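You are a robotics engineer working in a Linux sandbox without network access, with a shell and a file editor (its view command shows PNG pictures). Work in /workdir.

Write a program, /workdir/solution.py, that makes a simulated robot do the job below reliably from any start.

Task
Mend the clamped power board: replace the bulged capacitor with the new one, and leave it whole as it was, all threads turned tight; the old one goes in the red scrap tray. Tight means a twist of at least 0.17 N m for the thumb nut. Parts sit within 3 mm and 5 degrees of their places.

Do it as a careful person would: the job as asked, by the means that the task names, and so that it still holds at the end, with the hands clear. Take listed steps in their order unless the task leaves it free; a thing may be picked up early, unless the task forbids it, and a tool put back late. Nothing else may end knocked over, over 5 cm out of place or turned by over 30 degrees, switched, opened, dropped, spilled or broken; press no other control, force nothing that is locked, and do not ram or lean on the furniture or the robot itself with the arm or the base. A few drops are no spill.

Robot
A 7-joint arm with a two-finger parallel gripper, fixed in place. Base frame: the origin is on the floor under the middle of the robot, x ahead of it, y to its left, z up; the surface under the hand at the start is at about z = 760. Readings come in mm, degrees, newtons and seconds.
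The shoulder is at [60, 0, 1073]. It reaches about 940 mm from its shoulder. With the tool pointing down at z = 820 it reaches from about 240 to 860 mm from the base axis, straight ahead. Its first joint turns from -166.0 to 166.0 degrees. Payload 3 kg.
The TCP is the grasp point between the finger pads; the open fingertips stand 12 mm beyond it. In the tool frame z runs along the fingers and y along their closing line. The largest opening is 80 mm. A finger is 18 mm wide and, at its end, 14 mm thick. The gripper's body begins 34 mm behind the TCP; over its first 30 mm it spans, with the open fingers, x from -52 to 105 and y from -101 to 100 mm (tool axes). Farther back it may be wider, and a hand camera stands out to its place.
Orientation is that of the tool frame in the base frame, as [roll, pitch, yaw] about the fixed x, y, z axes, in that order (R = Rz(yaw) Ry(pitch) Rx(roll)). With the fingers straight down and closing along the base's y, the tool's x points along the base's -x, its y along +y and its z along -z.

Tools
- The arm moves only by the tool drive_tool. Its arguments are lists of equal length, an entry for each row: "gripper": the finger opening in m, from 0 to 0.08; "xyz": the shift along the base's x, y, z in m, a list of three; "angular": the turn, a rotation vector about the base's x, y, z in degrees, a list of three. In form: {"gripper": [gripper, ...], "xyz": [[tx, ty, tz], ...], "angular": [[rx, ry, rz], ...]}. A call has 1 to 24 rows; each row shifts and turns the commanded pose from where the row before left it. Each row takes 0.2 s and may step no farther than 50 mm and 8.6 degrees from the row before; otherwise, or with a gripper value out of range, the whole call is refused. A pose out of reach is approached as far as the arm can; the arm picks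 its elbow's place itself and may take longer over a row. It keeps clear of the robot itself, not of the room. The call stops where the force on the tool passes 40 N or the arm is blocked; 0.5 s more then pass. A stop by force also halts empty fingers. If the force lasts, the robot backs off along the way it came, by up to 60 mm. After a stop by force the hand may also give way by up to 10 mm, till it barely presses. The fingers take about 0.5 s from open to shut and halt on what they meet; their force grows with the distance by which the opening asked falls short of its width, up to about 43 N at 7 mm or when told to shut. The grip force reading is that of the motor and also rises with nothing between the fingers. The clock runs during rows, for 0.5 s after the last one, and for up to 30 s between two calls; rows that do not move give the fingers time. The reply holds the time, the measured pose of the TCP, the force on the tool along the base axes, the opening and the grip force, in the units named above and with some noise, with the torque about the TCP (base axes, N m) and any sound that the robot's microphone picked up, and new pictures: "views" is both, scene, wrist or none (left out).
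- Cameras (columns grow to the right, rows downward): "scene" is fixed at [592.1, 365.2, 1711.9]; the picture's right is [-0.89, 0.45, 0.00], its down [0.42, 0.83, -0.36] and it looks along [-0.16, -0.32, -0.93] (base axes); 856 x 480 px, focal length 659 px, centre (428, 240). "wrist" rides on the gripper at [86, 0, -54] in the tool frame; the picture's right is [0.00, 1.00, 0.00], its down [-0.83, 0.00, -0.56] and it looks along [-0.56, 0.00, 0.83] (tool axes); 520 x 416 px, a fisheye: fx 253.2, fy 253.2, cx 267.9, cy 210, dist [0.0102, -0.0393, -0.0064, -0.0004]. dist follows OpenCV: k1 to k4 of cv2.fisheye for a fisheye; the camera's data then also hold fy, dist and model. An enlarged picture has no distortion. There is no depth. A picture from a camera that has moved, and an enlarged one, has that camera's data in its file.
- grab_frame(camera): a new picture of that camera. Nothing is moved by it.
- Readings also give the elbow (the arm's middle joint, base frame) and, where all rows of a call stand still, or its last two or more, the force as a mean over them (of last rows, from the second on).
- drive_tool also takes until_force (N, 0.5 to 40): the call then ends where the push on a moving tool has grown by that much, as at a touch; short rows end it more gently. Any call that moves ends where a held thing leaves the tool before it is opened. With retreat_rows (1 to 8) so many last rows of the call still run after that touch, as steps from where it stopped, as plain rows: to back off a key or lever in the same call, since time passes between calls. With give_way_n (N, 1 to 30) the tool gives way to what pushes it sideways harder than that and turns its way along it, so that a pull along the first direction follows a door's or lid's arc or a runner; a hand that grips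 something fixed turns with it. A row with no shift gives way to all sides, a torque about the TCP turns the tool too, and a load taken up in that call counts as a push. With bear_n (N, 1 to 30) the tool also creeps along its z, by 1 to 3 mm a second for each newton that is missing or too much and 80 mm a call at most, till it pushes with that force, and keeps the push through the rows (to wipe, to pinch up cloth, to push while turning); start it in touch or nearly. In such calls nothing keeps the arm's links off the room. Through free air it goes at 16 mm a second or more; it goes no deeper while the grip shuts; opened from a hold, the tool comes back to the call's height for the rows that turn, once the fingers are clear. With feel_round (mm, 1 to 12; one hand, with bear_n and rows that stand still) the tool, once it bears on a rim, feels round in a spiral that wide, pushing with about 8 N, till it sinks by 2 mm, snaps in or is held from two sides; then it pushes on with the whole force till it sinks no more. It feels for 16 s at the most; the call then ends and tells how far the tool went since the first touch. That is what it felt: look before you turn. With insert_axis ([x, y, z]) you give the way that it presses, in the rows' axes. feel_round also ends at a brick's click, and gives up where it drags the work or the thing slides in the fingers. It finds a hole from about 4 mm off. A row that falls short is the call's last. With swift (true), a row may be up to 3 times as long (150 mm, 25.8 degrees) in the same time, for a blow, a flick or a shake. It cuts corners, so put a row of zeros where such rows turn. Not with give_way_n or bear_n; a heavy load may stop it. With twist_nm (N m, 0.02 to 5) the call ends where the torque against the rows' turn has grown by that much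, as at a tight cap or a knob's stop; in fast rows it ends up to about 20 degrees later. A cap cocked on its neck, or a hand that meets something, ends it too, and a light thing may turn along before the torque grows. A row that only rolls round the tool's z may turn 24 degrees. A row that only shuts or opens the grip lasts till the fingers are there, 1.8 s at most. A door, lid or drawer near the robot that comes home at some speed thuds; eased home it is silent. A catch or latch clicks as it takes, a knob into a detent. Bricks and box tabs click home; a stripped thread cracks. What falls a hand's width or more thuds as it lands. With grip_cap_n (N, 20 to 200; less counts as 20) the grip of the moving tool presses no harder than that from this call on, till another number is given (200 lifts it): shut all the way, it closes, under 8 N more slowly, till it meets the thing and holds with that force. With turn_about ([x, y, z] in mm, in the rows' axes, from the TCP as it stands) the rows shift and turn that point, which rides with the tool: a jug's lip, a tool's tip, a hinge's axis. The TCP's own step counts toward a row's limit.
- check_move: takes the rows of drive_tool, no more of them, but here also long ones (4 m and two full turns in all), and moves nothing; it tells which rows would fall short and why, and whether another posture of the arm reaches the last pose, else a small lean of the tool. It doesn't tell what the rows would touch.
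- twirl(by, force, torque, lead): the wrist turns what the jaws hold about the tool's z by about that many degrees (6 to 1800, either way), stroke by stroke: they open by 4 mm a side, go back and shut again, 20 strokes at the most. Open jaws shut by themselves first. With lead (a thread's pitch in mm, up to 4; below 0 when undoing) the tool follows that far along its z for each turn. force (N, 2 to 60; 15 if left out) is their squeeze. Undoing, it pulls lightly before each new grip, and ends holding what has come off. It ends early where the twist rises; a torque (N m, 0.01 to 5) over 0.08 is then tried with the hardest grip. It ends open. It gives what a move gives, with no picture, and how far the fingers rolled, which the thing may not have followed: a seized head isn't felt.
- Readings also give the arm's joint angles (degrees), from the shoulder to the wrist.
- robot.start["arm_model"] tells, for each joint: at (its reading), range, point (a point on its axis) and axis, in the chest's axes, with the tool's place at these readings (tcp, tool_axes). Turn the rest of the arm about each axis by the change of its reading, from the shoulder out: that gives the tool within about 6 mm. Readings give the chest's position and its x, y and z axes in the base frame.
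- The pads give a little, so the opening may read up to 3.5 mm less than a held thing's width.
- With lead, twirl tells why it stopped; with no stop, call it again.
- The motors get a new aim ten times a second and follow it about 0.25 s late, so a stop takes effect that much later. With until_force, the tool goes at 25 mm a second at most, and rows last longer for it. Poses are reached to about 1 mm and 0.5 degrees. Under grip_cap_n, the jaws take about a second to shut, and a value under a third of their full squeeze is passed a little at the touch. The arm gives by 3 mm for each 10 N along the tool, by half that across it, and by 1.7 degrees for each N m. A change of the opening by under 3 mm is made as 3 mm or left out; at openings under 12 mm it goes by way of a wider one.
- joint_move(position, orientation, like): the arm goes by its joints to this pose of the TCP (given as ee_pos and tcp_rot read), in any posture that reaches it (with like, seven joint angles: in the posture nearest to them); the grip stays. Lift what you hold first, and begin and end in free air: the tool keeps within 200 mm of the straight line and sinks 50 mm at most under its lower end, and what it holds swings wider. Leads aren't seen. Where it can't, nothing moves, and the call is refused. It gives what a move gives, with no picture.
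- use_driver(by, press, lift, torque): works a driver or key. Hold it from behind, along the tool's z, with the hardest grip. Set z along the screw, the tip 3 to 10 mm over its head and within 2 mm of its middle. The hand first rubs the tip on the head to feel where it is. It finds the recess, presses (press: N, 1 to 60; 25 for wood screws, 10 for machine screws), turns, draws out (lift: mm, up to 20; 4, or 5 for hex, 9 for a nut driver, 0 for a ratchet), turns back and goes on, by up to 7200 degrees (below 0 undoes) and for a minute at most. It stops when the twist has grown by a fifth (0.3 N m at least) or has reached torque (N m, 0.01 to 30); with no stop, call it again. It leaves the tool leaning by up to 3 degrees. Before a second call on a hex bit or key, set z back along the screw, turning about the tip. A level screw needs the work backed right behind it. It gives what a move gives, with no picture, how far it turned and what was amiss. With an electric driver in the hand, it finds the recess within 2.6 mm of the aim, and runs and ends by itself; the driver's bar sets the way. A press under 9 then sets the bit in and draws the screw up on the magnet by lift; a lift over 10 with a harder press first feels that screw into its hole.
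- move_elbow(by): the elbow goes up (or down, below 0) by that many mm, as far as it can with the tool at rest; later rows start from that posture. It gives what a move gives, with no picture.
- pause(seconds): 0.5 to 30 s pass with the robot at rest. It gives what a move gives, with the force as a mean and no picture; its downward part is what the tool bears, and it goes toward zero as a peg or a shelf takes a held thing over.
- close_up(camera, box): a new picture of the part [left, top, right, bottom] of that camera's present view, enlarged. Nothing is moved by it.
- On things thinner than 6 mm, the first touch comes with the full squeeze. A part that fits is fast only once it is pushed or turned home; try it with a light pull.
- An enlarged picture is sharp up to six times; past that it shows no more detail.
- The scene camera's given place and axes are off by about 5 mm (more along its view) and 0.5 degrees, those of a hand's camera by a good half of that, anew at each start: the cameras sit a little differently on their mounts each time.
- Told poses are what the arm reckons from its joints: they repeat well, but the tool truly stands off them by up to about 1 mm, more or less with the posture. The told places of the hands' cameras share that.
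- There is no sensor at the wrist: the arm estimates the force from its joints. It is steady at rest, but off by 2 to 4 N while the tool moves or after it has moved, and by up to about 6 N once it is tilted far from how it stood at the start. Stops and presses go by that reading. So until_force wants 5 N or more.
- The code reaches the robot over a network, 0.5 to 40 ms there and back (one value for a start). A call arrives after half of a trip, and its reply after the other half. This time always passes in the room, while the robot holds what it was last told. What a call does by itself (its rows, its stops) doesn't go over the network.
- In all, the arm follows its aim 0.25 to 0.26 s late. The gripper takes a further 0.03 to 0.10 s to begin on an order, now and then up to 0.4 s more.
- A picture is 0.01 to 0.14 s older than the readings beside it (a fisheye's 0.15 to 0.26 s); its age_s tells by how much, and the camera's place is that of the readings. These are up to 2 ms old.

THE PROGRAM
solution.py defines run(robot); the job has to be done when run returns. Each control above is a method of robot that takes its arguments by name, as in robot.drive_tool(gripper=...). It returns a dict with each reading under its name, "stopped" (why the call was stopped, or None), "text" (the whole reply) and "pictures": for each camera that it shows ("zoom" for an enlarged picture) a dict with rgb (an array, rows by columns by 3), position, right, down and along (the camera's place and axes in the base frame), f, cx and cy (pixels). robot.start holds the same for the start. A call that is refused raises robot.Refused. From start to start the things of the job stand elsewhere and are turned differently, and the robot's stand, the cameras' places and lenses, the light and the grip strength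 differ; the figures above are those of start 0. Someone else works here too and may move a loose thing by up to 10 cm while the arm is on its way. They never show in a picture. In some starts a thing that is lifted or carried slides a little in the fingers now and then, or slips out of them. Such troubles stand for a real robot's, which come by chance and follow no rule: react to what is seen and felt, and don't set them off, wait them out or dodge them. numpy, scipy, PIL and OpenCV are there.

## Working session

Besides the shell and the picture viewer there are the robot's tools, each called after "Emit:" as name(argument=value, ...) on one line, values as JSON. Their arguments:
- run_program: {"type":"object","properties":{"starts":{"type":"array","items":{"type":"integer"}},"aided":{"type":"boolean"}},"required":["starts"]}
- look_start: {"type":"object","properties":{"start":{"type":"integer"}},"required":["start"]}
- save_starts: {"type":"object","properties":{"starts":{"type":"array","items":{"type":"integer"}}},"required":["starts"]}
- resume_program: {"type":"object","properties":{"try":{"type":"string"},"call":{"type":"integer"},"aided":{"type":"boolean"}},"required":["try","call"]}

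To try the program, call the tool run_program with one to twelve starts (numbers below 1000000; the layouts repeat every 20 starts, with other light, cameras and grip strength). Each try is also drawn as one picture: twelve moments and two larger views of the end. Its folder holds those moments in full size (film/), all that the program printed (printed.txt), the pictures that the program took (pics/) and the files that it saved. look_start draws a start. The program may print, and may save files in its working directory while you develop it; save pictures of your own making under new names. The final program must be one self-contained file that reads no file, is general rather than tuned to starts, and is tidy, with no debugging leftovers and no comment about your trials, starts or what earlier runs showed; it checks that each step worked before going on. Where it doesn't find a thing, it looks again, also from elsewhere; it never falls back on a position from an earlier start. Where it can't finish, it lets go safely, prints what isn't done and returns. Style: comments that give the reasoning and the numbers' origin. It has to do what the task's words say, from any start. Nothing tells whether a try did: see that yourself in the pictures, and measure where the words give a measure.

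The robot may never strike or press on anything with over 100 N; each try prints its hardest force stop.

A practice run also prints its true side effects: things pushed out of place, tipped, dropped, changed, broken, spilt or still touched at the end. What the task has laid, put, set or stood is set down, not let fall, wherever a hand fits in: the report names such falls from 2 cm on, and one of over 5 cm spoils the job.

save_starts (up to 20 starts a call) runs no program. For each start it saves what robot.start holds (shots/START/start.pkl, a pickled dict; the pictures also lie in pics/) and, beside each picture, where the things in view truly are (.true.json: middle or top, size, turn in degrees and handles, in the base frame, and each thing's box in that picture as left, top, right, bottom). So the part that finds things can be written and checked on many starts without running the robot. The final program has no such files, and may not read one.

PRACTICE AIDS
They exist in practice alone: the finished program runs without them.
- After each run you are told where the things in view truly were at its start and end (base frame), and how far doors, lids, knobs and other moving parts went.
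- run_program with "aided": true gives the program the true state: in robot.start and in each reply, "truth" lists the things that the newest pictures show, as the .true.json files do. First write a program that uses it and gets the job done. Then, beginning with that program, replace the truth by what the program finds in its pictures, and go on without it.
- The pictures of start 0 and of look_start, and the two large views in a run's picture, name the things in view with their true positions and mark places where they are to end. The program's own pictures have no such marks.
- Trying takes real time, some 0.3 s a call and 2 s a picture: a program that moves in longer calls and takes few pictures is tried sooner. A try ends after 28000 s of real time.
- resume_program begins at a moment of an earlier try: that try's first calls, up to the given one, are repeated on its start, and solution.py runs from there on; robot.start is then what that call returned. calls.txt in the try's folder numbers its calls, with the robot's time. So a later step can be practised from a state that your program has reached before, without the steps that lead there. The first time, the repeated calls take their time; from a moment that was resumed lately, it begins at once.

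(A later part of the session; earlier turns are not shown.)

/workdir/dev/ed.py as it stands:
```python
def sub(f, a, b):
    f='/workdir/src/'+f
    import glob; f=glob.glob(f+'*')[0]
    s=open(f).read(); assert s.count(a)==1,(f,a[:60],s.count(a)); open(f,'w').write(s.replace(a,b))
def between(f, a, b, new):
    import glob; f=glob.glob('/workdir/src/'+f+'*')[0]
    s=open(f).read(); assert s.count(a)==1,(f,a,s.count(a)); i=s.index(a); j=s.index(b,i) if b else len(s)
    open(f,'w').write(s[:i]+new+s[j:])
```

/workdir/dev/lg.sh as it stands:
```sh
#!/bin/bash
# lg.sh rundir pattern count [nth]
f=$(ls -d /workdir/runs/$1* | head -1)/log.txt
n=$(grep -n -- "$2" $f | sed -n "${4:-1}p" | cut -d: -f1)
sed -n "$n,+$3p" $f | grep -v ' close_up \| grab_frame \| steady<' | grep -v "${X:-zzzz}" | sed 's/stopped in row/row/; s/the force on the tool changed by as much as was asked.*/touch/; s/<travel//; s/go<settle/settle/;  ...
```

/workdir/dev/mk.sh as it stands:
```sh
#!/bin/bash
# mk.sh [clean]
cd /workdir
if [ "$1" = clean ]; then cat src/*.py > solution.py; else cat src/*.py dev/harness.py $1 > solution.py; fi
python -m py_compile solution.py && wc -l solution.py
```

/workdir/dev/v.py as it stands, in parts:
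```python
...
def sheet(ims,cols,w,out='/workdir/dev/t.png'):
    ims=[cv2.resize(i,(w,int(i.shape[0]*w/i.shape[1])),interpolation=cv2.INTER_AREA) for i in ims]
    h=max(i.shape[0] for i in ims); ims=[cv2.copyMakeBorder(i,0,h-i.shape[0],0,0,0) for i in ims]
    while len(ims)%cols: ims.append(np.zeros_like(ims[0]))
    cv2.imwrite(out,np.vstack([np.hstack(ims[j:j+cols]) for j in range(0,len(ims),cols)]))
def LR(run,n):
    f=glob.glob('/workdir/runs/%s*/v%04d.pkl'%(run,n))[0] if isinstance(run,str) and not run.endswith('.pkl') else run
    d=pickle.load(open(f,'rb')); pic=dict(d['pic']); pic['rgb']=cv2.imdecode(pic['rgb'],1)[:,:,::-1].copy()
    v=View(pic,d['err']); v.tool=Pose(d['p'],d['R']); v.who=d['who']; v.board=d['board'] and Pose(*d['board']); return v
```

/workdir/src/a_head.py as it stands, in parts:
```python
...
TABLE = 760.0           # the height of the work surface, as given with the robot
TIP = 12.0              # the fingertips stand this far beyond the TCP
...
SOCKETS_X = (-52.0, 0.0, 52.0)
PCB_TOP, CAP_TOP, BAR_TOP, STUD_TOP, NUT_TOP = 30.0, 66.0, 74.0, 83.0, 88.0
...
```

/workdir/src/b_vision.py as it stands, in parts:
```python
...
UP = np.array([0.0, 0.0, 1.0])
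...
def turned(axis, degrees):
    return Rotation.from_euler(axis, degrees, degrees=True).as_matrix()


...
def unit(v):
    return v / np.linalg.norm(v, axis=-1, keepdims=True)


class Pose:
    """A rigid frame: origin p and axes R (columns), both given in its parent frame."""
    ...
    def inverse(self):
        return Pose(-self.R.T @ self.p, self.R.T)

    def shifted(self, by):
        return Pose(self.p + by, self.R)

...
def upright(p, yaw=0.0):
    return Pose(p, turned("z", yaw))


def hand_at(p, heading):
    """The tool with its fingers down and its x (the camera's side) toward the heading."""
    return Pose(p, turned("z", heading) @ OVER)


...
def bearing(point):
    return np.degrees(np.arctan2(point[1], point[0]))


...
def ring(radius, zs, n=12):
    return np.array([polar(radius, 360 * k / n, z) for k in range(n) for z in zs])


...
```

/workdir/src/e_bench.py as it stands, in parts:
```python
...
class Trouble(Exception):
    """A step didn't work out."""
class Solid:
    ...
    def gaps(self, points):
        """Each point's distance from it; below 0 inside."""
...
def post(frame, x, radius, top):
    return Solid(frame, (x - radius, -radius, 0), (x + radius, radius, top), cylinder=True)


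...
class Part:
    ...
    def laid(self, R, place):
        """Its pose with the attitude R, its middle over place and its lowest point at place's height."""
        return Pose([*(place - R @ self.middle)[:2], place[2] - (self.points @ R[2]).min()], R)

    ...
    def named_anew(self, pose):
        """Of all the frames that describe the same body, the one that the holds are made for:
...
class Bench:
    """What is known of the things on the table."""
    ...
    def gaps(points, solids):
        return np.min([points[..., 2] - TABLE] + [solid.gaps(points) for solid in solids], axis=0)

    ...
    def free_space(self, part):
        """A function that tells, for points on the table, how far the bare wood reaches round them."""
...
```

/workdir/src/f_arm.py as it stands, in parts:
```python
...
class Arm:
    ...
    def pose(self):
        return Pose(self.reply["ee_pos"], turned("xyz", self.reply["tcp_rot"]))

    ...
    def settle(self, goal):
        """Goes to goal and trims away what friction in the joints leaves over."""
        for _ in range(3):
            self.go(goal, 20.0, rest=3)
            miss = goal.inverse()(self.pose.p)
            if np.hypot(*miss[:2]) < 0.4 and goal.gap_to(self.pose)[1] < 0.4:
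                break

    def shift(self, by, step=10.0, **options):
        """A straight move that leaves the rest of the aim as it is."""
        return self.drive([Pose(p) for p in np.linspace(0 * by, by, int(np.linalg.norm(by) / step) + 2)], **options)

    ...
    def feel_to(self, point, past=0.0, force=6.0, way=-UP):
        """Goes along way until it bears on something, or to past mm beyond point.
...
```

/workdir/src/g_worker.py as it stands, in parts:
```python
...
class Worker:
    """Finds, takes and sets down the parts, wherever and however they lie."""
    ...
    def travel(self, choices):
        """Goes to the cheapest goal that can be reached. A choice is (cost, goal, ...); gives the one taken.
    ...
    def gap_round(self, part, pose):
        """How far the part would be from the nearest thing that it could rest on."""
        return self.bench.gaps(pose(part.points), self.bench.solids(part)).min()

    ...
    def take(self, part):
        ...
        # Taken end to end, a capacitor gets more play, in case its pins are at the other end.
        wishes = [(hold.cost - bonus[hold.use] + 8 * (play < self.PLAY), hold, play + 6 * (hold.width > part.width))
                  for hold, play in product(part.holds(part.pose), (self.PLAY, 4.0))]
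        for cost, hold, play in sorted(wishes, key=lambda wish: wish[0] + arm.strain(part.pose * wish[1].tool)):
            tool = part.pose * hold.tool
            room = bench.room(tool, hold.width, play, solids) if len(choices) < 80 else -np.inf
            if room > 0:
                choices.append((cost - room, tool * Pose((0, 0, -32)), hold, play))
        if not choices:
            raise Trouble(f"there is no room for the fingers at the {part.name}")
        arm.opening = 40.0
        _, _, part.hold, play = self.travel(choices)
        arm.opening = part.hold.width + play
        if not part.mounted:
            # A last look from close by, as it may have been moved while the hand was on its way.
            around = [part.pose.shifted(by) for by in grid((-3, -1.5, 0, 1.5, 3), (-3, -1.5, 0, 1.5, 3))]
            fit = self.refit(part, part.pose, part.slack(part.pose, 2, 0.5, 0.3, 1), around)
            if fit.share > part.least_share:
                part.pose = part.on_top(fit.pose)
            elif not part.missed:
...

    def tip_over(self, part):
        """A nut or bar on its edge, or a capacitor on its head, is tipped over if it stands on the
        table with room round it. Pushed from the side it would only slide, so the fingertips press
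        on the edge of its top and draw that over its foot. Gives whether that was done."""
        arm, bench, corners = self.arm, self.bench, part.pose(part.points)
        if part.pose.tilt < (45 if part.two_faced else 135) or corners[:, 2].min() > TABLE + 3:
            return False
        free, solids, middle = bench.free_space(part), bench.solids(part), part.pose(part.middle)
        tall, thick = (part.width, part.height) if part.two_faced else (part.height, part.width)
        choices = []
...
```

View /workdir/dev/t.png

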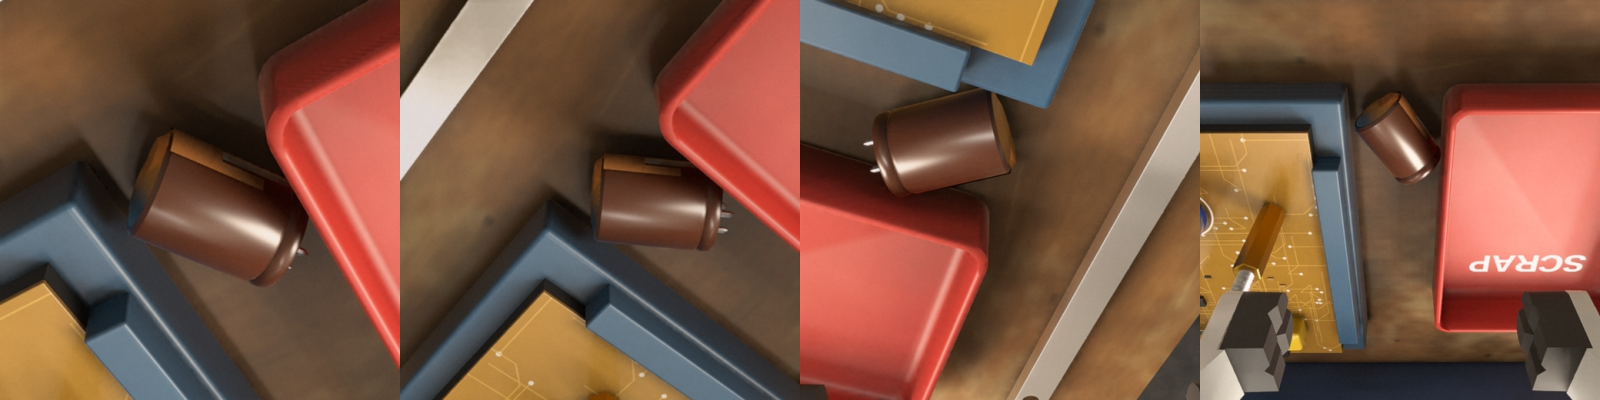

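```bash
cd /workdir; cat dev/t_cover.py; cat > /tmp/e.py <<'E'
exec(open('dev/ed.py').read())
sub('g_','''        if not choices:
            raise Trouble(f"there is no room for the fingers at the {part.name}")
''','''        if not choices:
            self.push_out(part)
            raise Trouble(f"there was no room for the fingers at the {part.name}")
''')
sub('g_','''    def tip_over(self, part):
''','''    def pushes_for(self, part):
        """Choices for sliding the part, with the shut fingers, to where it can be taken."""
        bench, corners, middle = self.bench, part.pose(part.points), part.pose(part.middle)
        solids, free, floor = bench.solids(part), bench.free_space(part), corners[:, 2].min()
        holds = sorted(part.holds(part.pose), key=lambda hold: hold.cost)[:60:5]
        for way, length in product(bench.board.yaw + np.arange(0, 360, 15), (20, 40, 60)):
            frame = upright([*middle[:2], floor + 3 + TIP], way)
            by, local = length * frame.R[:, 0], frame.inverse()(corners)
            end = part.pose.shifted(by)
            # It may graze what stands beside its way, but has to stay on what it lies on.
            scrape = -min(bench.gaps(corners + t * by + UP * 3, solids).min() for t in (0.25, 0.5, 0.75, 1))
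            if scrape > 5 or self.gap_round(part, end) > 4 or (floor < TABLE + 4 and free(end(part.middle)) < 8):
                continue
            after = max(bench.room(end * hold.tool, hold.width, self.PLAY, solids) for hold in holds)
            # The shut fingertips are 18 by 28 mm.
            for turn, half in ((0, 9), (180, 9), (90, 14), (-90, 14)):
                start = hand_at(frame((local[np.abs(local[:, 1]) < 15, 0].min() - half - 3, 0, 0)), way + turn)
                room = min(bench.room(start.shifted(t * by), 0.0, 0.0, solids) for t in (0, 0.5, 1))
                if min(room, after) > 0:
                    yield 2 * scrape + 0.05 * length - room - after, start.shifted(UP * 35), start, by

    def push_out(self, part):
        arm, choices = self.arm, list(self.pushes_for(part))
        if choices and not part.mounted:
            arm.opening = 0.0
            _, over, start, by = self.travel(choices)
            arm.settle(over)
            part.lost = True
            if arm.feel_to(start.p) < 3:
                arm.shift(by + 3 * unit(by), 3.0, until_force=8)
                part.pose = part.pose.shifted(arm.pose.p - start.p)
                arm.shift(UP * 2 - 3 * unit(by))

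    def tip_over(self, part):
''')
E
python /tmp/e.py
```

```text
exec(open('/workdir/dev/v.py').read())
from multiprocessing import Pool
import time
def bench(which):
    B=Bench(); B.board=upright((0,0,TABLE)); B.tray=upright((-225,20,TABLE)); B.holder=upright((210,40,TABLE),20)
    xs=[x for i,x in enumerate(SOCKETS_X) if i!=which]; B.fixed=[post(B.board,x,12.5,CAP_TOP) for x in xs]
    return B
def one(seed):
    rng=np.random.default_rng(seed); kind=sys.argv[1]; B=bench(rng.integers(3))
    part={'cap':B.old,'nut':B.nuts[0],'rim':B.nuts[0],'bar':B.bar}[kind]; part.home=upright((0,0,TABLE+66))
    if kind in('nut','rim'):
        B.fixed=[post(B.board,x,12.5,CAP_TOP) for x in SOCKETS_X]; B.bar.pose=B.board*Pose((0,0,BAR_TOP))
    S=B.solids(part)
    dense=part.points if not part.round else np.vstack([ring(part.width/2,np.linspace(0,-part.height,5),16),part.points])
    while True:
        x,y=rng.uniform(-112,112),rng.uniform(-38,60)
        R=turned('yz',(90 if kind in('cap','rim') else 0,rng.uniform(0,360)))
        pose=part.laid(R,np.array([x,y,TABLE+PCB_TOP+0.1]))
        if B.gaps(pose(dense),S).min()>-0.3: break
    part.pose=pose; pose=part.named_anew(pose); best=None
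    for hold in sorted(part.holds(pose),key=lambda h:h.cost):
        for play in PLAYS:
            if B.room(pose*hold.tool,hold.width,play,S)>0: return (x,y,bearing(pose.R[:,2 if part.round else 0]),1)
    return (x,y,bearing(pose.R[:,2 if part.round else 0]),0)
PLAYS=eval(sys.argv[2]); t=time.time()
with Pool(2) as p: R=np.array(p.map(one,range(120),2))
print(sys.argv[1],'share',R[:,3].mean(),'t',round(time.time()-t)); print(R[R[:,3]==0][:14,:3].round().astype(int).tolist())
```

```bash
cd /workdir; nproc; cat > dev/t_push.py <<'E'
exec(open('/workdir/dev/v.py').read())
exec(open('/workdir/src/f_arm.py').read()); exec(open('/workdir/src/g_worker.py').read())
from multiprocessing import Pool
import time
def one(seed):
    rng=np.random.default_rng(seed); kind=sys.argv[1]; which=rng.integers(3)
    B=Bench(); B.board=upright((0,0,TABLE)); B.tray=upright((-225,20,TABLE)); B.holder=upright((210,40,TABLE),20)
    B.fixed=[post(B.board,x,12.5,CAP_TOP) for i,x in enumerate(SOCKETS_X) if i!=which]
    B.free_space=lambda part:(lambda p:30)
    part={'cap':B.old,'nut':B.nuts[0],'rim':B.nuts[0]}[kind]; part.home=upright((0,0,TABLE+66))
    if kind in('nut','rim'):
        B.fixed=[post(B.board,x,12.5,CAP_TOP) for x in SOCKETS_X]; B.bar.pose=B.board*Pose((0,0,BAR_TOP))
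    else: B.bar.pose=upright((-160,-95,TABLE+8))
    S=B.solids(part)
    dense=np.vstack([ring(part.width/2,np.linspace(0,-part.height,5),16),part.points])
    while True:
        x,y=rng.uniform(-280,200),rng.uniform(-70,60); z=PCB_TOP if abs(x)<115 and y>-40 else 4 if x<-170 and y>-50 else 0
        R=turned('yz',(90 if kind in('cap','rim') else 0,rng.uniform(0,360)))
        pose=part.laid(R,np.array([x,y,TABLE+z+0.1]))
        if B.gaps(pose(dense),S).min()>(-0.3 if z==PCB_TOP else -3): break
    part.pose=pose; part.pose=pose=part.named_anew(pose)
    for hold in sorted(part.holds(pose),key=lambda h:h.cost):
        if B.room(pose*hold.tool,hold.width,4.0,S)>0: return (x,y,0,1,0)
    W=Worker.__new__(Worker); W.bench=B; t=time.time(); ch=list(W.pushes_for(part))
    return (x,y,bearing(pose.R[:,2]),0,len(ch))
t=time.time()
with Pool(2) as p: R=np.array(p.map(one,range(int(sys.argv[2])),2))
print(sys.argv[1],'share',R[:,3].mean(),'t',round(time.time()-t)); print(R[R[:,3]==0][:24,[0,1,2,4]].round().astype(int).tolist())
E
timeout 550 python dev/t_push.py cap 150
```

```text
2multiprocessing.pool.RemoteTraceback: 
"""
Traceback (most recent call last):
  File "/workdir/dev/t_push.py", line 24, in one
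    W=Worker.__new__(Worker); W.bench=B; t=time.time(); ch=list(W.pushes_for(part))
                                                           ~~~~^^^^^^^^^^^^^^^^^^^^
  File "<string>", line 416, in pushes_for
ValueError: zero-size array to reduction operation minimum which has no identity
"""

The above exception was the direct cause of the following exception:

Traceback (most recent call last):
  File "/workdir/dev/t_push.py", line 27, in <module>
    with Pool(2) as p: R=np.array(p.map(one,range(int(sys.argv[2])),2))
                                  ~~~~~^^^^^^^^^^^^^^^^^^^^^^^^^^^^^^^
ValueError: zero-size array to reduction operation minimum which has no identity
```

```bash
cd /workdir; sed -i 's/np.abs(local\[:, 1\]) < 15, 0/np.abs(local[:, 1]) < 24, 0/' src/g_worker.py; timeout 550 python dev/t_push.py cap 150
```

```text
cap share 0.8933333333333333 t 150
[[-142, 8, -80, 0], [-147, 54, 108, 0], [-26, 29, -68, 2], [148, 11, 134, 0], [80, -18, -3, 0], [-27, 29, -131, 4], [-84, 26, 165, 4], [152, 27, -42, 1], [-244, -24, 120, 0], [153, 23, 143, 1], [83, -67, -157, 0], [-196, -21, 75, 15], [93, 33, -32, 4], [18, 22, 80, 6], [60, 45, 139, 0], [-151, 43, 75, 0]]
```

```bash
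cd /workdir; cat > /tmp/e.py <<'E'
exec(open('dev/ed.py').read())
sub('g_','''        for way, length in product(bench.board.yaw + np.arange(0, 360, 15), (20, 40, 60)):
''','''        for way, length in product(bench.board.yaw + np.arange(0, 360, 15), (20, 40, 70, 110)):
''')
sub('g_','''            after = max(bench.room(end * hold.tool, hold.width, self.PLAY, solids) for hold in holds)
''','''            # If no hold is sure to fit there, a push away from the cabinet is still worth a try.
            gain = max(-20 - 0.2 * by @ bench.board.R[:, 1], *(
                bench.room(end * hold.tool, hold.width, self.PLAY, solids) for hold in holds))
''')
sub('g_','''                if min(room, after) > 0:
                    yield 2 * scrape + 0.05 * length - room - after, start''','''                if room > 0 and gain > -19:
                    yield 2 * scrape + 0.05 * length - room - gain, start''')
sub('g_','for t in (0.25, 0.5, 0.75, 1))','for t in np.linspace(0.2, 1, 5))')
E
python /tmp/e.py; timeout 550 python dev/t_push.py cap 150; dev/mk.sh dev/x_drop.py
```

```text
cap share 0.8933333333333333 t 138
[[-142, 8, -80, 1], [-147, 54, 108, 0], [-26, 29, -68, 4], [148, 11, 134, 2], [80, -18, -3, 0], [-27, 29, -131, 14], [-84, 26, 165, 9], [152, 27, -42, 3], [-244, -24, 120, 42], [153, 23, 143, 3], [83, -67, -157, 0], [-196, -21, 75, 30], [93, 33, -32, 6], [18, 22, 80, 12], [60, 45, 139, 0], [-151, 43, 75, 0]]
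1852 solution.py
```

Emit:
run_program(starts=[42,45,47,48], aided=true)

```text
start 42: the program ran to its end; ended at 1585 s after 626 calls; force stops 0; side effects: none; picture: runs/056_start42/film.png
truly, at the start (base frame, mm): hold-down bar middle [587.0, 205.0, 830.0], turned -45.0 degrees; new capacitor middle [781.0, 34.0, 785.0], turned -30.0 degrees; thumb nut middle [520.0, 272.0, 841.0], turned -45.0 degrees; thumb nut middle [653.0, 139.0, 841.0], turned -45.0 degrees; bulged capacitor middle [587.0, 205.0, 806.0], turned -45.0 degrees; scrap top [442.0, 378.0, 764.0], turned -45.0 degrees; red scrap tray middle [442.0, 378.0, 775.0], turned -45.0 degrees; small parts cabinet middle [682.0, 456.0, 884.0], turned 135.0 degrees
truly, at the end (base frame, mm): hold-down bar middle [587.0, 205.0, 830.0], turned -45.0 degrees; new capacitor middle [587.0, 205.0, 806.0], turned -45.0 degrees; thumb nut middle [520.0, 272.0, 841.0], turned 115.0 degrees; thumb nut middle [653.0, 139.0, 841.0], turned -113.0 degrees; bulged capacitor middle [443.0, 383.0, 776.0], turned -50.0 degrees; scrap top [442.0, 379.0, 764.0], turned -45.0 degrees; red scrap tray middle [442.0, 379.0, 775.0], turned -45.0 degrees; small parts cabinet middle [682.0, 456.0, 884.0], turned 135.0 degrees
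Trying again: the bulged capacitor slipped out of the fingers.
Trying again: the new capacitor slipped out of the fingers.
Trying again: the new capacitor isn't where it was a moment ago.
Trying again: the bar isn't where it was a moment ago.
The board is mended.

start 45: the program ran to its end; ended at 9779 s after 3386 calls; force stops 0; side effects: none; picture: runs/056_start45/film.png
truly, at the start (base frame, mm): hold-down bar middle [481.0, 240.0, 830.0], turned -45.0 degrees; new capacitor middle [631.0, 102.0, 785.0], turned -50.0 degrees; thumb nut middle [414.0, 307.0, 841.0], turned -45.0 degrees; thumb nut middle [547.0, 174.0, 841.0], turned -45.0 degrees; bulged capacitor middle [481.0, 240.0, 806.0], turned -45.0 degrees; scrap top [336.0, 414.0, 764.0], turned -45.0 degrees; small drawer marked SALVAGE middle [502.0, 576.0, 967.0], slid to 0.0 (shut 0.0, open 110.0); small drawer marked CELLS middle [502.0, 576.0, 911.0], slid to 0.0 (shut 0.0, open 110.0); small drawer marked FEET middle [581.0, 497.0, 967.0], slid to 0.0 (shut 0.0, open 110.0); red scrap tray middle [336.0, 414.0, 775.0], turned -45.0 degrees; small drawer marked LENSES middle [581.0, 497.0, 911.0], slid to 0.0 (shut 0.0, open 110.0); small drawer marked DUDS middle [502.0, 576.0, 855.0], slid to 0.0 (shut 0.0, open 110.0); small parts cabinet middle [576.0, 491.0, 884.0], turned 135.0 degrees; small drawer marked SPACERS middle [581.0, 497.0, 855.0], slid to 0.0 (shut 0.0, open 110.0); small drawer marked CAPS 35V middle [502.0, 576.0, 799.0], slid to 0.0 (shut 0.0, open 110.0); small drawer marked RESISTORS middle [661.0, 417.0, 967.0], slid to 0.0 (shut 0.0, open 110.0)
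truly, at the end (base frame, mm): hold-down bar middle [301.0, 287.0, 764.0], turned -45.0 degrees; new capacitor middle [1055.0, -44.0, 773.0], turned -104.0 degrees; thumb nut middle [415.0, 176.0, 767.0], turned 134.0 degrees; thumb nut middle [549.0, 54.0, 767.0], turned -102.0 degrees; bulged capacitor middle [332.0, 422.0, 776.0], turned -135.0 degrees; scrap top [334.0, 416.0, 764.0], turned -45.0 degrees; small drawer marked RESISTORS middle [661.0, 417.0, 967.0], slid to 0.0 (shut 0.0, open 110.0); capacitor holder middle [631.0, 102.0, 768.0], turned -50.0 degrees; small drawer marked FEET middle [581.0, 497.0, 967.0], slid to 0.0 (shut 0.0, open 110.0); small drawer marked LENSES middle [581.0, 497.0, 911.0], slid to 0.0 (shut 0.0, open 110.0); small parts cabinet middle [576.0, 491.0, 884.0], turned 135.0 degrees; small drawer marked SPACERS middle [581.0, 497.0, 855.0], slid to 0.0 (shut 0.0, open 110.0); small drawer marked CLIPS middle [581.0, 497.0, 799.0], slid to 0.0 (shut 0.0, open 110.0); small drawer marked SALVAGE middle [502.0, 576.0, 967.0], slid to 0.0 (shut 0.0, open 110.0); small drawer marked CELLS middle [502.0, 576.0, 911.0], slid to 0.0 (shut 0.0, open 110.0); small drawer marked DUDS middle [502.0, 576.0, 855.0], slid to 0.0 (shut 0.0, open 110.0)
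truly, parts that move: small drawer marked SALVAGE slides from 0 (shut) to 110 (open) mm: 0 at the start, 0 to 0 on the way, 0 at the end; small drawer marked CELLS slides from 0 (shut) to 110 (open) mm: 0 at the start, 0 to 0 on the way, 0 at the end; small drawer marked FEET slides from 0 (shut) to 110 (open) mm: 0 at the start, 0 to 0 on the way, 0 at the end; small drawer marked LENSES slides from 0 (shut) to 110 (open) mm: 0 at the start, 0 to 0 on the way, 0 at the end; small drawer marked DUDS slides from 0 (shut) to 110 (open) mm: 0 at the start, 0 to 0 on the way, 0 at the end; small drawer marked SPACERS slides from 0 (shut) to 110 (open) mm: 0 at the start, 0 to 0 on the way, 0 at the end; small drawer marked CAPS 35V slides from 0 (shut) to 110 (open) mm: 0 at the start, 0 to 0 on the way, 0 at the end; small drawer marked RESISTORS slides from 0 (shut) to 110 (open) mm: 0 at the start, 0 to 0 on the way, 0 at the end
Trying again: the bulged capacitor slipped out of the fingers.
Trying again: the bulged capacitor isn't where it was a moment ago.
Trying again: the new capacitor doesn't show in the fingers as it should.
Trying again: the new capacitor doesn't show in the fingers as it should.
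While standing clear: the new capacitor slipped out of the fingers.
Trying again: the new capacitor isn't to be found.
Trying again: the new capacitor isn't to be found.
Trying again: the new capacitor isn't to be found.
Trying again: the new capacitor isn't to be found.
Trying again: the new capacitor isn't to be found.
Trying again: the new capacitor isn't where it was a moment ago.
Trying again: there was no room for the fingers at the new capacitor.
Stopped: the new capacitor isn't to be found. Not done: fit the new capacitor; put the bar back; tighten the first nut; tighten the second nut; see that the bulged capacitor is still in the tray.

start 47: the program ran to its end; ended at 1328 s after 483 calls; force stops 1, the hardest at 40 N; side effects: none; picture: runs/056_start47/film.png
truly, at the start (base frame, mm): hold-down bar middle [516.0, 276.0, 830.0], turned -45.0 degrees; new capacitor middle [686.0, 142.0, 785.0], turned -38.0 degrees; thumb nut middle [450.0, 342.0, 841.0], turned -45.0 degrees; thumb nut middle [583.0, 209.0, 841.0], turned -45.0 degrees; bulged capacitor middle [516.0, 276.0, 806.0], turned -45.0 degrees; scrap top [371.0, 449.0, 764.0], turned -45.0 degrees; capacitor holder middle [686.0, 142.0, 768.0], turned -38.0 degrees
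truly, at the end (base frame, mm): hold-down bar middle [516.0, 276.0, 830.0], turned -45.0 degrees; new capacitor middle [516.0, 276.0, 806.0], turned -45.0 degrees; thumb nut middle [450.0, 342.0, 841.0], turned 89.0 degrees; thumb nut middle [583.0, 209.0, 841.0], turned -137.0 degrees; bulged capacitor middle [353.0, 428.0, 776.0], turned -45.0 degrees; scrap top [371.0, 449.0, 764.0], turned -45.0 degrees; red scrap tray middle [371.0, 449.0, 775.0], turned -45.0 degrees; small parts cabinet middle [612.0, 527.0, 884.0], turned 135.0 degrees; small drawer marked RESISTORS middle [696.0, 453.0, 967.0], slid to 0.0 (shut 0.0, open 110.0)
truly, parts that move: small drawer marked RESISTORS slides from 0 (shut) to 110 (open) mm: 0 at the start, 0 to 0 on the way, 0 at the end
Trying again: the thumb nut slipped out of the fingers.
Trying again: the thumb nut slipped out of the fingers.
Trying again: the bar slipped out of the fingers.
The board is mended.

start 48: the program ran to its end; ended at 1528 s after 521 calls; force stops 0; side effects: none; picture: runs/056_start48/film.png
truly, at the start (base frame, mm): hold-down bar middle [510.0, -170.0, 830.0], turned -90.0 degrees; new capacitor middle [438.0, -371.0, 785.0], turned -83.0 degrees; thumb nut middle [510.0, -76.0, 841.0], turned -90.0 degrees; thumb nut middle [510.0, -264.0, 841.0], turned -90.0 degrees; bulged capacitor middle [510.0, -170.0, 806.0], turned -90.0 degrees; scrap top [530.0, 55.0, 764.0], turned -90.0 degrees; capacitor holder middle [438.0, -371.0, 768.0], turned -83.0 degrees
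truly, at the end (base frame, mm): hold-down bar middle [510.0, -170.0, 830.0], turned -90.0 degrees; new capacitor middle [510.0, -170.0, 806.0], turned -90.0 degrees; thumb nut middle [510.0, -76.0, 841.0], turned 59.0 degrees; thumb nut middle [510.0, -264.0, 841.0], turned -159.0 degrees; bulged capacitor middle [506.0, 56.0, 776.0], turned -90.0 degrees; scrap top [530.0, 55.0, 764.0], turned -90.0 degrees; red scrap tray middle [530.0, 55.0, 775.0], turned -90.0 degrees; small parts cabinet middle [755.0, -60.0, 884.0], turned 90.0 degrees
Trying again: the thumb nut slipped out of the fingers.
Trying again: the thumb nut slipped out of the fingers.
Trying again: the thumb nut isn't where it was a moment ago.
The board is mended.
```

```bash
cd /workdir; X="CHECK" W=215 dev/lg.sh 056_start45 "STEP new cap" 110 | grep -v "shift<travel\|keep_elbow" | tail -62
```

```text
      FIT  keyed_cap_shape [258] (204.5 8.5 46.3|-5.7 r0.1 p-0.0) d [0.67 1.34 0.18] hand [  0.12   0.06 -21.41] 0.66 {'disc': 1.0, 'foot': 0.04, 'rim': 0.55, 'side': 0.69}
      FIT  keyed_cap_shape [258] (204.5 8.5 46.3|-5.7 r0.1 p-0.0) d [0.67 1.34 0.18] hand [  0.12   0.06 -21.41] 0.66 {'disc': 1.0, 'foot': 0.04, 'rim': 0.55, 'side': 0.69}
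259 t742 settle<take<fetch<plug_in (204.4 8.8 64.7|-5.9 r0.1 p-0.3) F [0.9, -0.8, 2.1] w 33.5 0.0 q7 -114.7 E-13 g250  
260 t745 feel<take<fetch<plug_in (204.4 9.3 35.7|-5.9 r0.1 p-0.3) F [1.2, -0.7, 2.1] w 33.5 0.1 q7 -114.1 E-13 g249  
261 t746 grip<lift<take<fetch<plug_in (204.4 8.3 35.6|-5.9 r0.2 p0.2) F [0.0, 0.0, 1.8] w 24.1 43.3 q7 -114.7 E-15 g249  
      TRUTH new capacitor(205 8 26|-5 t0)
262 t749 shift<lift<take<fetch<plug_in (204.2 9.0 58.4|-5.9 r0.2 p0.2) F [1.5, 0.8, -0.6] w 24.1 43.9 q7 -114.9 E-15 g249  
      TRUTH new capacitor(204 9 48|-5 t0)
    >> take new capacitor fitting w25.0 tool [  0.   0. -10.] [0. 0. 0.] cpu 4.9
264 t750 shift<rise_to<plug_in (203.9 8.7 130.4|-5.9 r0.2 p0.2) F [0.7, -0.7, 0.2] w 24.1 44.2 q7 -116.0 E-13 g263  
      TRUTH new capacitor(204 9 120|-5 t0)
265 t752 go<plug_in (0.4 -0.2 130.3|-0.1 r0.0 p-0.0) F [1.7, -0.6, 2.0] w 24.1 44.4 q7 -102.1 E-11 g266  
      TRUTH new capacitor(1 -1 120|0 t0)
266 t754 feel<plug_in (0.4 -0.2 109.8|-0.1 r0.0 p-0.0) F [1.4, 0.4, 3.7] w 24.1 44.2 q7 -100.8 E-15 g261  
      TRUTH new capacitor(1 -1 100|0 t0)
      FIT  socket_shape [268] (0.2 0.2 29.9|0.0 r0.0 p0.0) d [-0.01  0.05 -0.08] hand [ -0.42   0.41 -80.16] 1.00 {'holes': 1.0, 'ring': 1.0}
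      FIT  keyed_cap_shape [269] (1.0 0.4 120.6|0.1 r-0.1 p0.2) d [ 0.73  0.15 -0.15] hand [ 0.45  0.65 10.54] 0.88 {'disc': 1.0, 'foot': 0.96, 'rim': 0.64, 'side': 0.94}
    >> check_hold off nominal 1.0 mm 0.3 deg cpu 0.1
270 t757 go<lower_into<plug_in (-0.2 -0.4 72.1|-0.1 r0.0 p-0.0) F [0.9, 0.9, 3.7] w 23.1 44.0 q7 -97.9 E-21 g254  
      TRUTH new capacitor(-3 -1 50|-39 t36)
      TRUTH new capacitor(-3 -0 50|-39 t35)
      FIT  keyed_cap_shape [272] (-3.9 -0.0 70.7|0.1 r0.2 p-5.4) d [-0.26 -0.1  -0.06] hand [-3.58  0.39 -1.52] 0.42 {'disc': 0.2, 'foot': 0.62, 'rim': 0.36, 'side': 0.72}
      FIT  keyed_cap_shape [272] (-3.9 -0.0 70.7|0.1 r0.2 p-5.4) d [-0.26 -0.1  -0.06] hand [-3.58  0.39 -1.52] 0.42 {'disc': 0.2, 'foot': 0.62, 'rim': 0.36, 'side': 0.72}
!!! TROUBLE the new capacitor doesn't show in the fingers as it should
273 t764 shift<rise_to<stand_clear (-0.6 -1.4 330.6|-0.1 r0.0 p-0.0) F [1.2, -0.3, 0.6] w 23.1 43.7 q7 -108.1 E+20 g381  
      TRUTH new capacitor(-3 -1 308|-39 t35)
274 t767 by_joints<unwind<stand_clear (-0.1 -30.2 330.2|-89.6 r0.1 p0.1) F [1.2, 1.3, 2.3] w 23.1 44.0 q7 -16.7 E+2 g401  
      TRUTH new capacitor(0 -28 308|-129 t35)
276 t770 go<park (200.1 7.3 130.4|-60.4 r0.1 p-0.4) F [-0.6, 0.6, 1.0] w 23.1 44.0 q7 -65.9 E+10 g256  
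      TRUTH new capacitor(199 10 108|-100 t35)
277 t771 feel<park (199.6 7.1 119.6|-60.4 r-0.0 p-0.4) F [0.6, 0.1, 3.7] w 23.1 43.9 q7 -65.9 E+10 g253  
      TRUTH new capacitor(198 9 97|-100 t35)
      FIT  recess_shape [279] (204.2 9.0 16.2|45.1 r0.0 p0.0) d [0.81 0.57 0.19] hand [  -0.1     4.9  -103.62] 0.55 {'floor': 0.8, 'rim': 0.48, 'well': 0.5}
      FIT  keyed_cap_shape [280] (197.9 10.6 126.8|-60.3 r-1.2 p-5.2) d [-0.32  0.39 -0.51] hand [-3.79  0.24  7.03] 0.34 {'disc': 0.25, 'foot': 0.42, 'rim': 0.23, 'side': 0.59}
      FIT  keyed_cap_shape [280] (197.9 10.6 126.8|-60.3 r-1.2 p-5.2) d [-0.32  0.39 -0.51] hand [-3.79  0.24  7.03] 0.34 {'disc': 0.25, 'foot': 0.42, 'rim': 0.23, 'side': 0.59}
!!! TROUBLE the new capacitor doesn't show in the fingers as it should
281 t778 shift<rise_to<stand_clear (199.0 7.2 330.8|-60.4 r-0.0 p-0.4) F [0.4, -1.1, 1.4] w 0.0 34.0 q7 -64.0 E+3 g376 {'heard': 'thud'} row 9: the held thing left the tool; the commanded pose is now the measured on
      TRUTH new capacitor(368 113 32|-36 t50)
!!! TROUBLE the new capacitor slipped out of the fingers
      TRUTH new capacitor(570 191 28|-58 t86)
283 t781 go<view_from<face<recognise<find (200.0 6.7 111.8|-89.8 r0.0 p0.0) F [0.7, -0.5, 3.0] w 60.0 0.1 q7 -37.4 E+12 g250  
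      TRUTH new capacitor(608 205 13|-59 t88)
287 t792 go<view_from<recognise<find (203.8 -1.1 112.2|20.2 r-0.1 p-0.2) F [1.3, -0.2, 2.0] w 60.0 0.1 q7 -140.7 E-17 g266  
291 t800 go<view_from<recognise<find (204.2 -1.1 111.7|-168.3 r0.0 p0.1) F [0.7, -0.3, 2.0] w 60.0 0.0 q7 34.7 E+35 g251  
292 t801 go<view_from<recognise<find (204.2 -1.1 111.7|160.1 r0.3 p0.1) F [0.5, -1.8, 1.8] w 60.0 0.2 q7 64.2 E+44 g247  
      FIT  cap_shape [285, 289, 294] (231.3 -8.6 27.1|tilt 81 z->-5.1 x->-2.5) d [ 1.17  1.03 -0.89] hand [-27.99  -2.54 -84.5 ] 0.19 {'disc': 0.19, 'foot': 0.03, 'rim': 0.26, 'side': 0.23}
    >> recognise new capacitor at (199.7 7.1 41.0|-60.2 r0.0 p0.0) -> None cpu 14.1
296 t811 go<places_to_search<find (-2.3 -14.7 279.7|-89.7 r0.1 p-0.1) F [1.6, -0.6, 1.2] w 20.0 0.2 q7 -13.0 E-14 g356  
297 t812 settle<places_to_search<find (-0.7 -15.1 280.2|-89.9 r0.1 p-0.2) F [1.1, 0.2, 1.3] w 20.0 0.0 q7 -13.0 E-14 g357  
300 t816 go<view_from<face<recognise<find (237.6 25.5 111.9|-90.3 r-0.1 p0.1) F [-0.2, -0.1, 2.5] w 60.0 0.0 q7 -46.0 E+42 g237  
304 t827 go<view_from<recognise<find (220.2 -4.9 112.5|19.8 r0.0 p0.1) F [1.1, -1.4, 1.5] w 60.0 0.1 q7 -147.4 E+3 g267  
308 t834 go<view_from<recognise<find (219.9 -4.6 112.0|-169.1 r-0.1 p-0.1) F [1.9, -0.3, 0.8] w 60.0 0.2 q7 26.2 E+67 g247  
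309 t836 go<view_from<recognise<find (219.8 -4.4 111.8|159.6 r-0.2 p-0.2) F [0.9, -0.5, 3.4] w 60.0 0.1 q7 54.8 E+79 g244  
      FIT  cap_shape [302, 306, 312] (206.0 9.8 9.3|tilt 158 z->5.1 x->-134.0) d [ 0.58 -0.99 -1.42] hand [  17.57   -8.25 -102.67] 0.37 {'foot': 0.86, 'rim': 0.06, 'side': 0.42}
    >> recognise new capacitor at (237.6 25.7 41.0|45.1 r0.0 p0.0) -> None cpu 12.8
314 t847 go<view_from<face<recognise<find (229.4 -5.5 112.2|-90.2 r-0.1 p0.2) F [1.1, -0.2, 2.9] w 60.0 0.1 q7 -33.1 E-18 g278  
318 t858 go<view_from<recognise<find (216.9 -15.6 112.3|20.2 r-0.1 p-0.1) F [0.6, -0.1, 1.9] w 60.0 0.1 q7 -134.6 E-51 g291  
322 t865 go<view_from<recognise<find (216.8 -15.6 112.0|-170.8 r0.1 p-0.0) F [0.3, -1.0, 1.5] w 60.0 0.1 q7 42.8 E+4 g275  
      FIT  cap_shape [316, 320, 324] (197.1 -13.5 31.0|tilt 90 z->174.3 x->-177.7) d [ 0.16 -0.04 -0.02] hand [ 19.17  -5.44 -81.17] 0.24 {'disc': 0.12, 'foot': 0.1, 'rim': 0.33, 'side': 0.27}
    >> recognise new capacitor at (229.1 -5.4 41.0|45.1 r0.0 p0.0) -> None cpu 12.6
326 t873 go<view_from<face<recognise<find (68.1 64.1 112.5|-89.7 r-0.1 p-0.1) F [0.7, -1.6, 1.7] w 60.0 0.0 q7 -14.4 E-23 g199  
330 t889 shift<rise_to<view_from<recognise<find (67.0 64.4 277.2|-89.8 r-0.2 p-0.0) F [1.0, 0.0, 0.1] w 60.0 0.1 q7 -18.9 E-7 g298  
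```

```bash
cd /workdir; cat > /tmp/t.py <<'E'
exec(open('/workdir/dev/v.py').read())
sheet([LR('056_start45',n).data['rgb'][:,:,::-1] for n in (269,272,280)],3,420)
E
python /tmp/t.py; sed -n '/^class Outline/,$p' src/b_vision.py
```

```text
class Outline:
    """A shape's edges as one view shows them at one pose, flattened into arrays."""

    def __init__(self, view, shape, pose):
        edges = shape(pose.inverse()(view.camera.p))
        names = np.concatenate([[e.name] * len(e.points) for e in edges])
        signs = np.concatenate([[e.sign] * len(e.points) for e in edges])
        points = np.vstack([e.points for e in edges])
        pixels = view.project(pose(points))
        along = view.project(pose(points + 0.1 * np.vstack([e.tangents for e in edges]))) - pixels
        seen = view.shows(pixels)
        along = along[seen]
        self.view, self.all_names = view, names
        self.names, self.signs, self.points, self.pixels = names[seen], signs[seen], points[seen], pixels[seen]
        self.normals = unit(np.column_stack([-along[:, 1], along[:, 0]]))

    def contrast(self, shifts, width):
        """The step in colour across each edge point, moved by shifts (points x tries x 2).
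        It is taken relative to the brightness there, so that it doesn't depend on the light."""
        at = self.pixels[:, None] + shifts
        across = width * self.normals[:, None]
        right, left = self.view.sample(at + across, 0.6 * width), self.view.sample(at - across, 0.6 * width)
        step, signs = right - left, self.signs[:, None]
        size = np.where(signs == 0, np.sqrt((step ** 2).mean(axis=2)), signs * step.mean(axis=2))
        return size, size / (25.0 + 0.5 * (right + left).mean(axis=2))

    def matches(self, reach):
        """For each point: how far along its normal the picture's edge lies, and how clear it is."""
        offsets = np.linspace(-reach, reach, 4 * int(reach) + 1)
        size, relative = self.contrast(self.normals[:, None] * offsets[:, None], max(1.2, reach / 6))
        peak = (size[:, 1:-1] >= size[:, :-2]) & (size[:, 1:-1] > size[:, 2:])
        clear = np.clip(relative[:, 1:-1], 0, None)
        clear = peak * clear / (clear + 0.15)
        best = np.argmax(clear * (1 - 0.5 * (offsets[1:-1] / reach) ** 2), axis=1)
        rows = np.arange(len(best))
        a, b, c = (size[rows, best + k] for k in range(3))
        fraction = np.clip(0.5 * (a - c) / np.minimum(a - 2 * b + c, -1e-6), -1, 1)
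        clear = clear[rows, best]
        # Grain and shading give steps of a few percent; they don't count as edges.
        return offsets[best + 1] + fraction * (offsets[1] - offsets[0]), np.where(clear > 0.2, clear, 0.0)


def best_shift(view, shape, pose, reach):
    """Slides the outline over the picture by up to reach mm; gives the pose where it fits best."""
    outline = Outline(view, shape, pose)
    if len(outline.points) < 10:
        return pose, 0.0
    mm = np.linalg.norm(pose.p - view.camera.p) / view.focal[0]
    stride = max(1.0, round(reach / mm / 22))
    steps = np.arange(-reach / mm, reach / mm + stride, stride)
    shifts = np.stack(np.meshgrid(steps, steps), axis=-1).reshape(1, -1, 2)
    relative = outline.contrast(shifts, max(1.2, stride))[1]
    score = (relative / (np.abs(relative) + 0.15)).sum(axis=0) / len(outline.all_names)
    # The pixel shift is turned into a level shift, as things lie on level surfaces.
    slope = (view.project(pose.p + np.eye(3)[:2]) - view.project(pose.p)).T
    shift = np.linalg.lstsq(slope, shifts[0, np.argmax(score)], rcond=None)[0]
    return pose.shifted([*shift, 0.0]), score.max()


class Fit:
    """Pulls a shape's outline onto the edges in one or more views. slack tells how far the
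    pose may well be from the guess: mm along and degrees about its own axes, 0 for fixed."""

    def __init__(self, views, shape, guess, slack, reaches=(14, 10, 7, 5, 3, 3, 2)):
        slack = np.array(slack, float)
        free = np.eye(6)[slack > 0] * slack
        x = np.zeros(len(free))
        for reach in reaches:
            outlines = [Outline(view, shape, guess.nudged(x @ free)) for view in views]
            self.outlines = [o for o in outlines if len(o.points) >= 10]
            if not self.outlines:
                self.pose, self.share, self.shares = guess, 0.0, {}
                return
            offsets, clear = map(np.concatenate, zip(*(o.matches(reach) for o in self.outlines)))
            slopes = np.column_stack([self.moved(guess.nudged(x @ free + 0.01 * unit(f))) * 100 * np.linalg.norm(f)
                                      for f in free])
            step = np.zeros(len(free))
            for _ in range(5):
                # Edge points err together, so each one counts as if it were good to 2 px only.
                weights = clear / (1 + ((offsets - slopes @ step) / (0.3 * reach)) ** 2) ** 2 / 4
                weighted = slopes.T * weights
                step = np.linalg.solve(weighted @ slopes + np.eye(len(free)), weighted @ offsets - x)
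            x = x + step
        self.pose = guess.nudged(x @ free)
        on_edge = (clear > 0) & (np.abs(offsets - slopes @ step) < 1.5)
        names = np.concatenate([o.names for o in self.outlines])
        all_names = np.concatenate([o.all_names for o in outlines])
        self.share = on_edge.sum() / len(all_names)
        self.shares = {n: on_edge[names == n].sum() / (all_names == n).sum() for n in set(all_names)}

    def moved(self, pose):
        """How far the outlines' points go along their normals when the shape takes this pose."""
        return np.concatenate([((o.view.project(pose(o.points)) - o.pixels) * o.normals).sum(axis=1)
                               for o in self.outlines])


def best_of(fits):
    return max(fits, key=lambda fit: fit.share)
```

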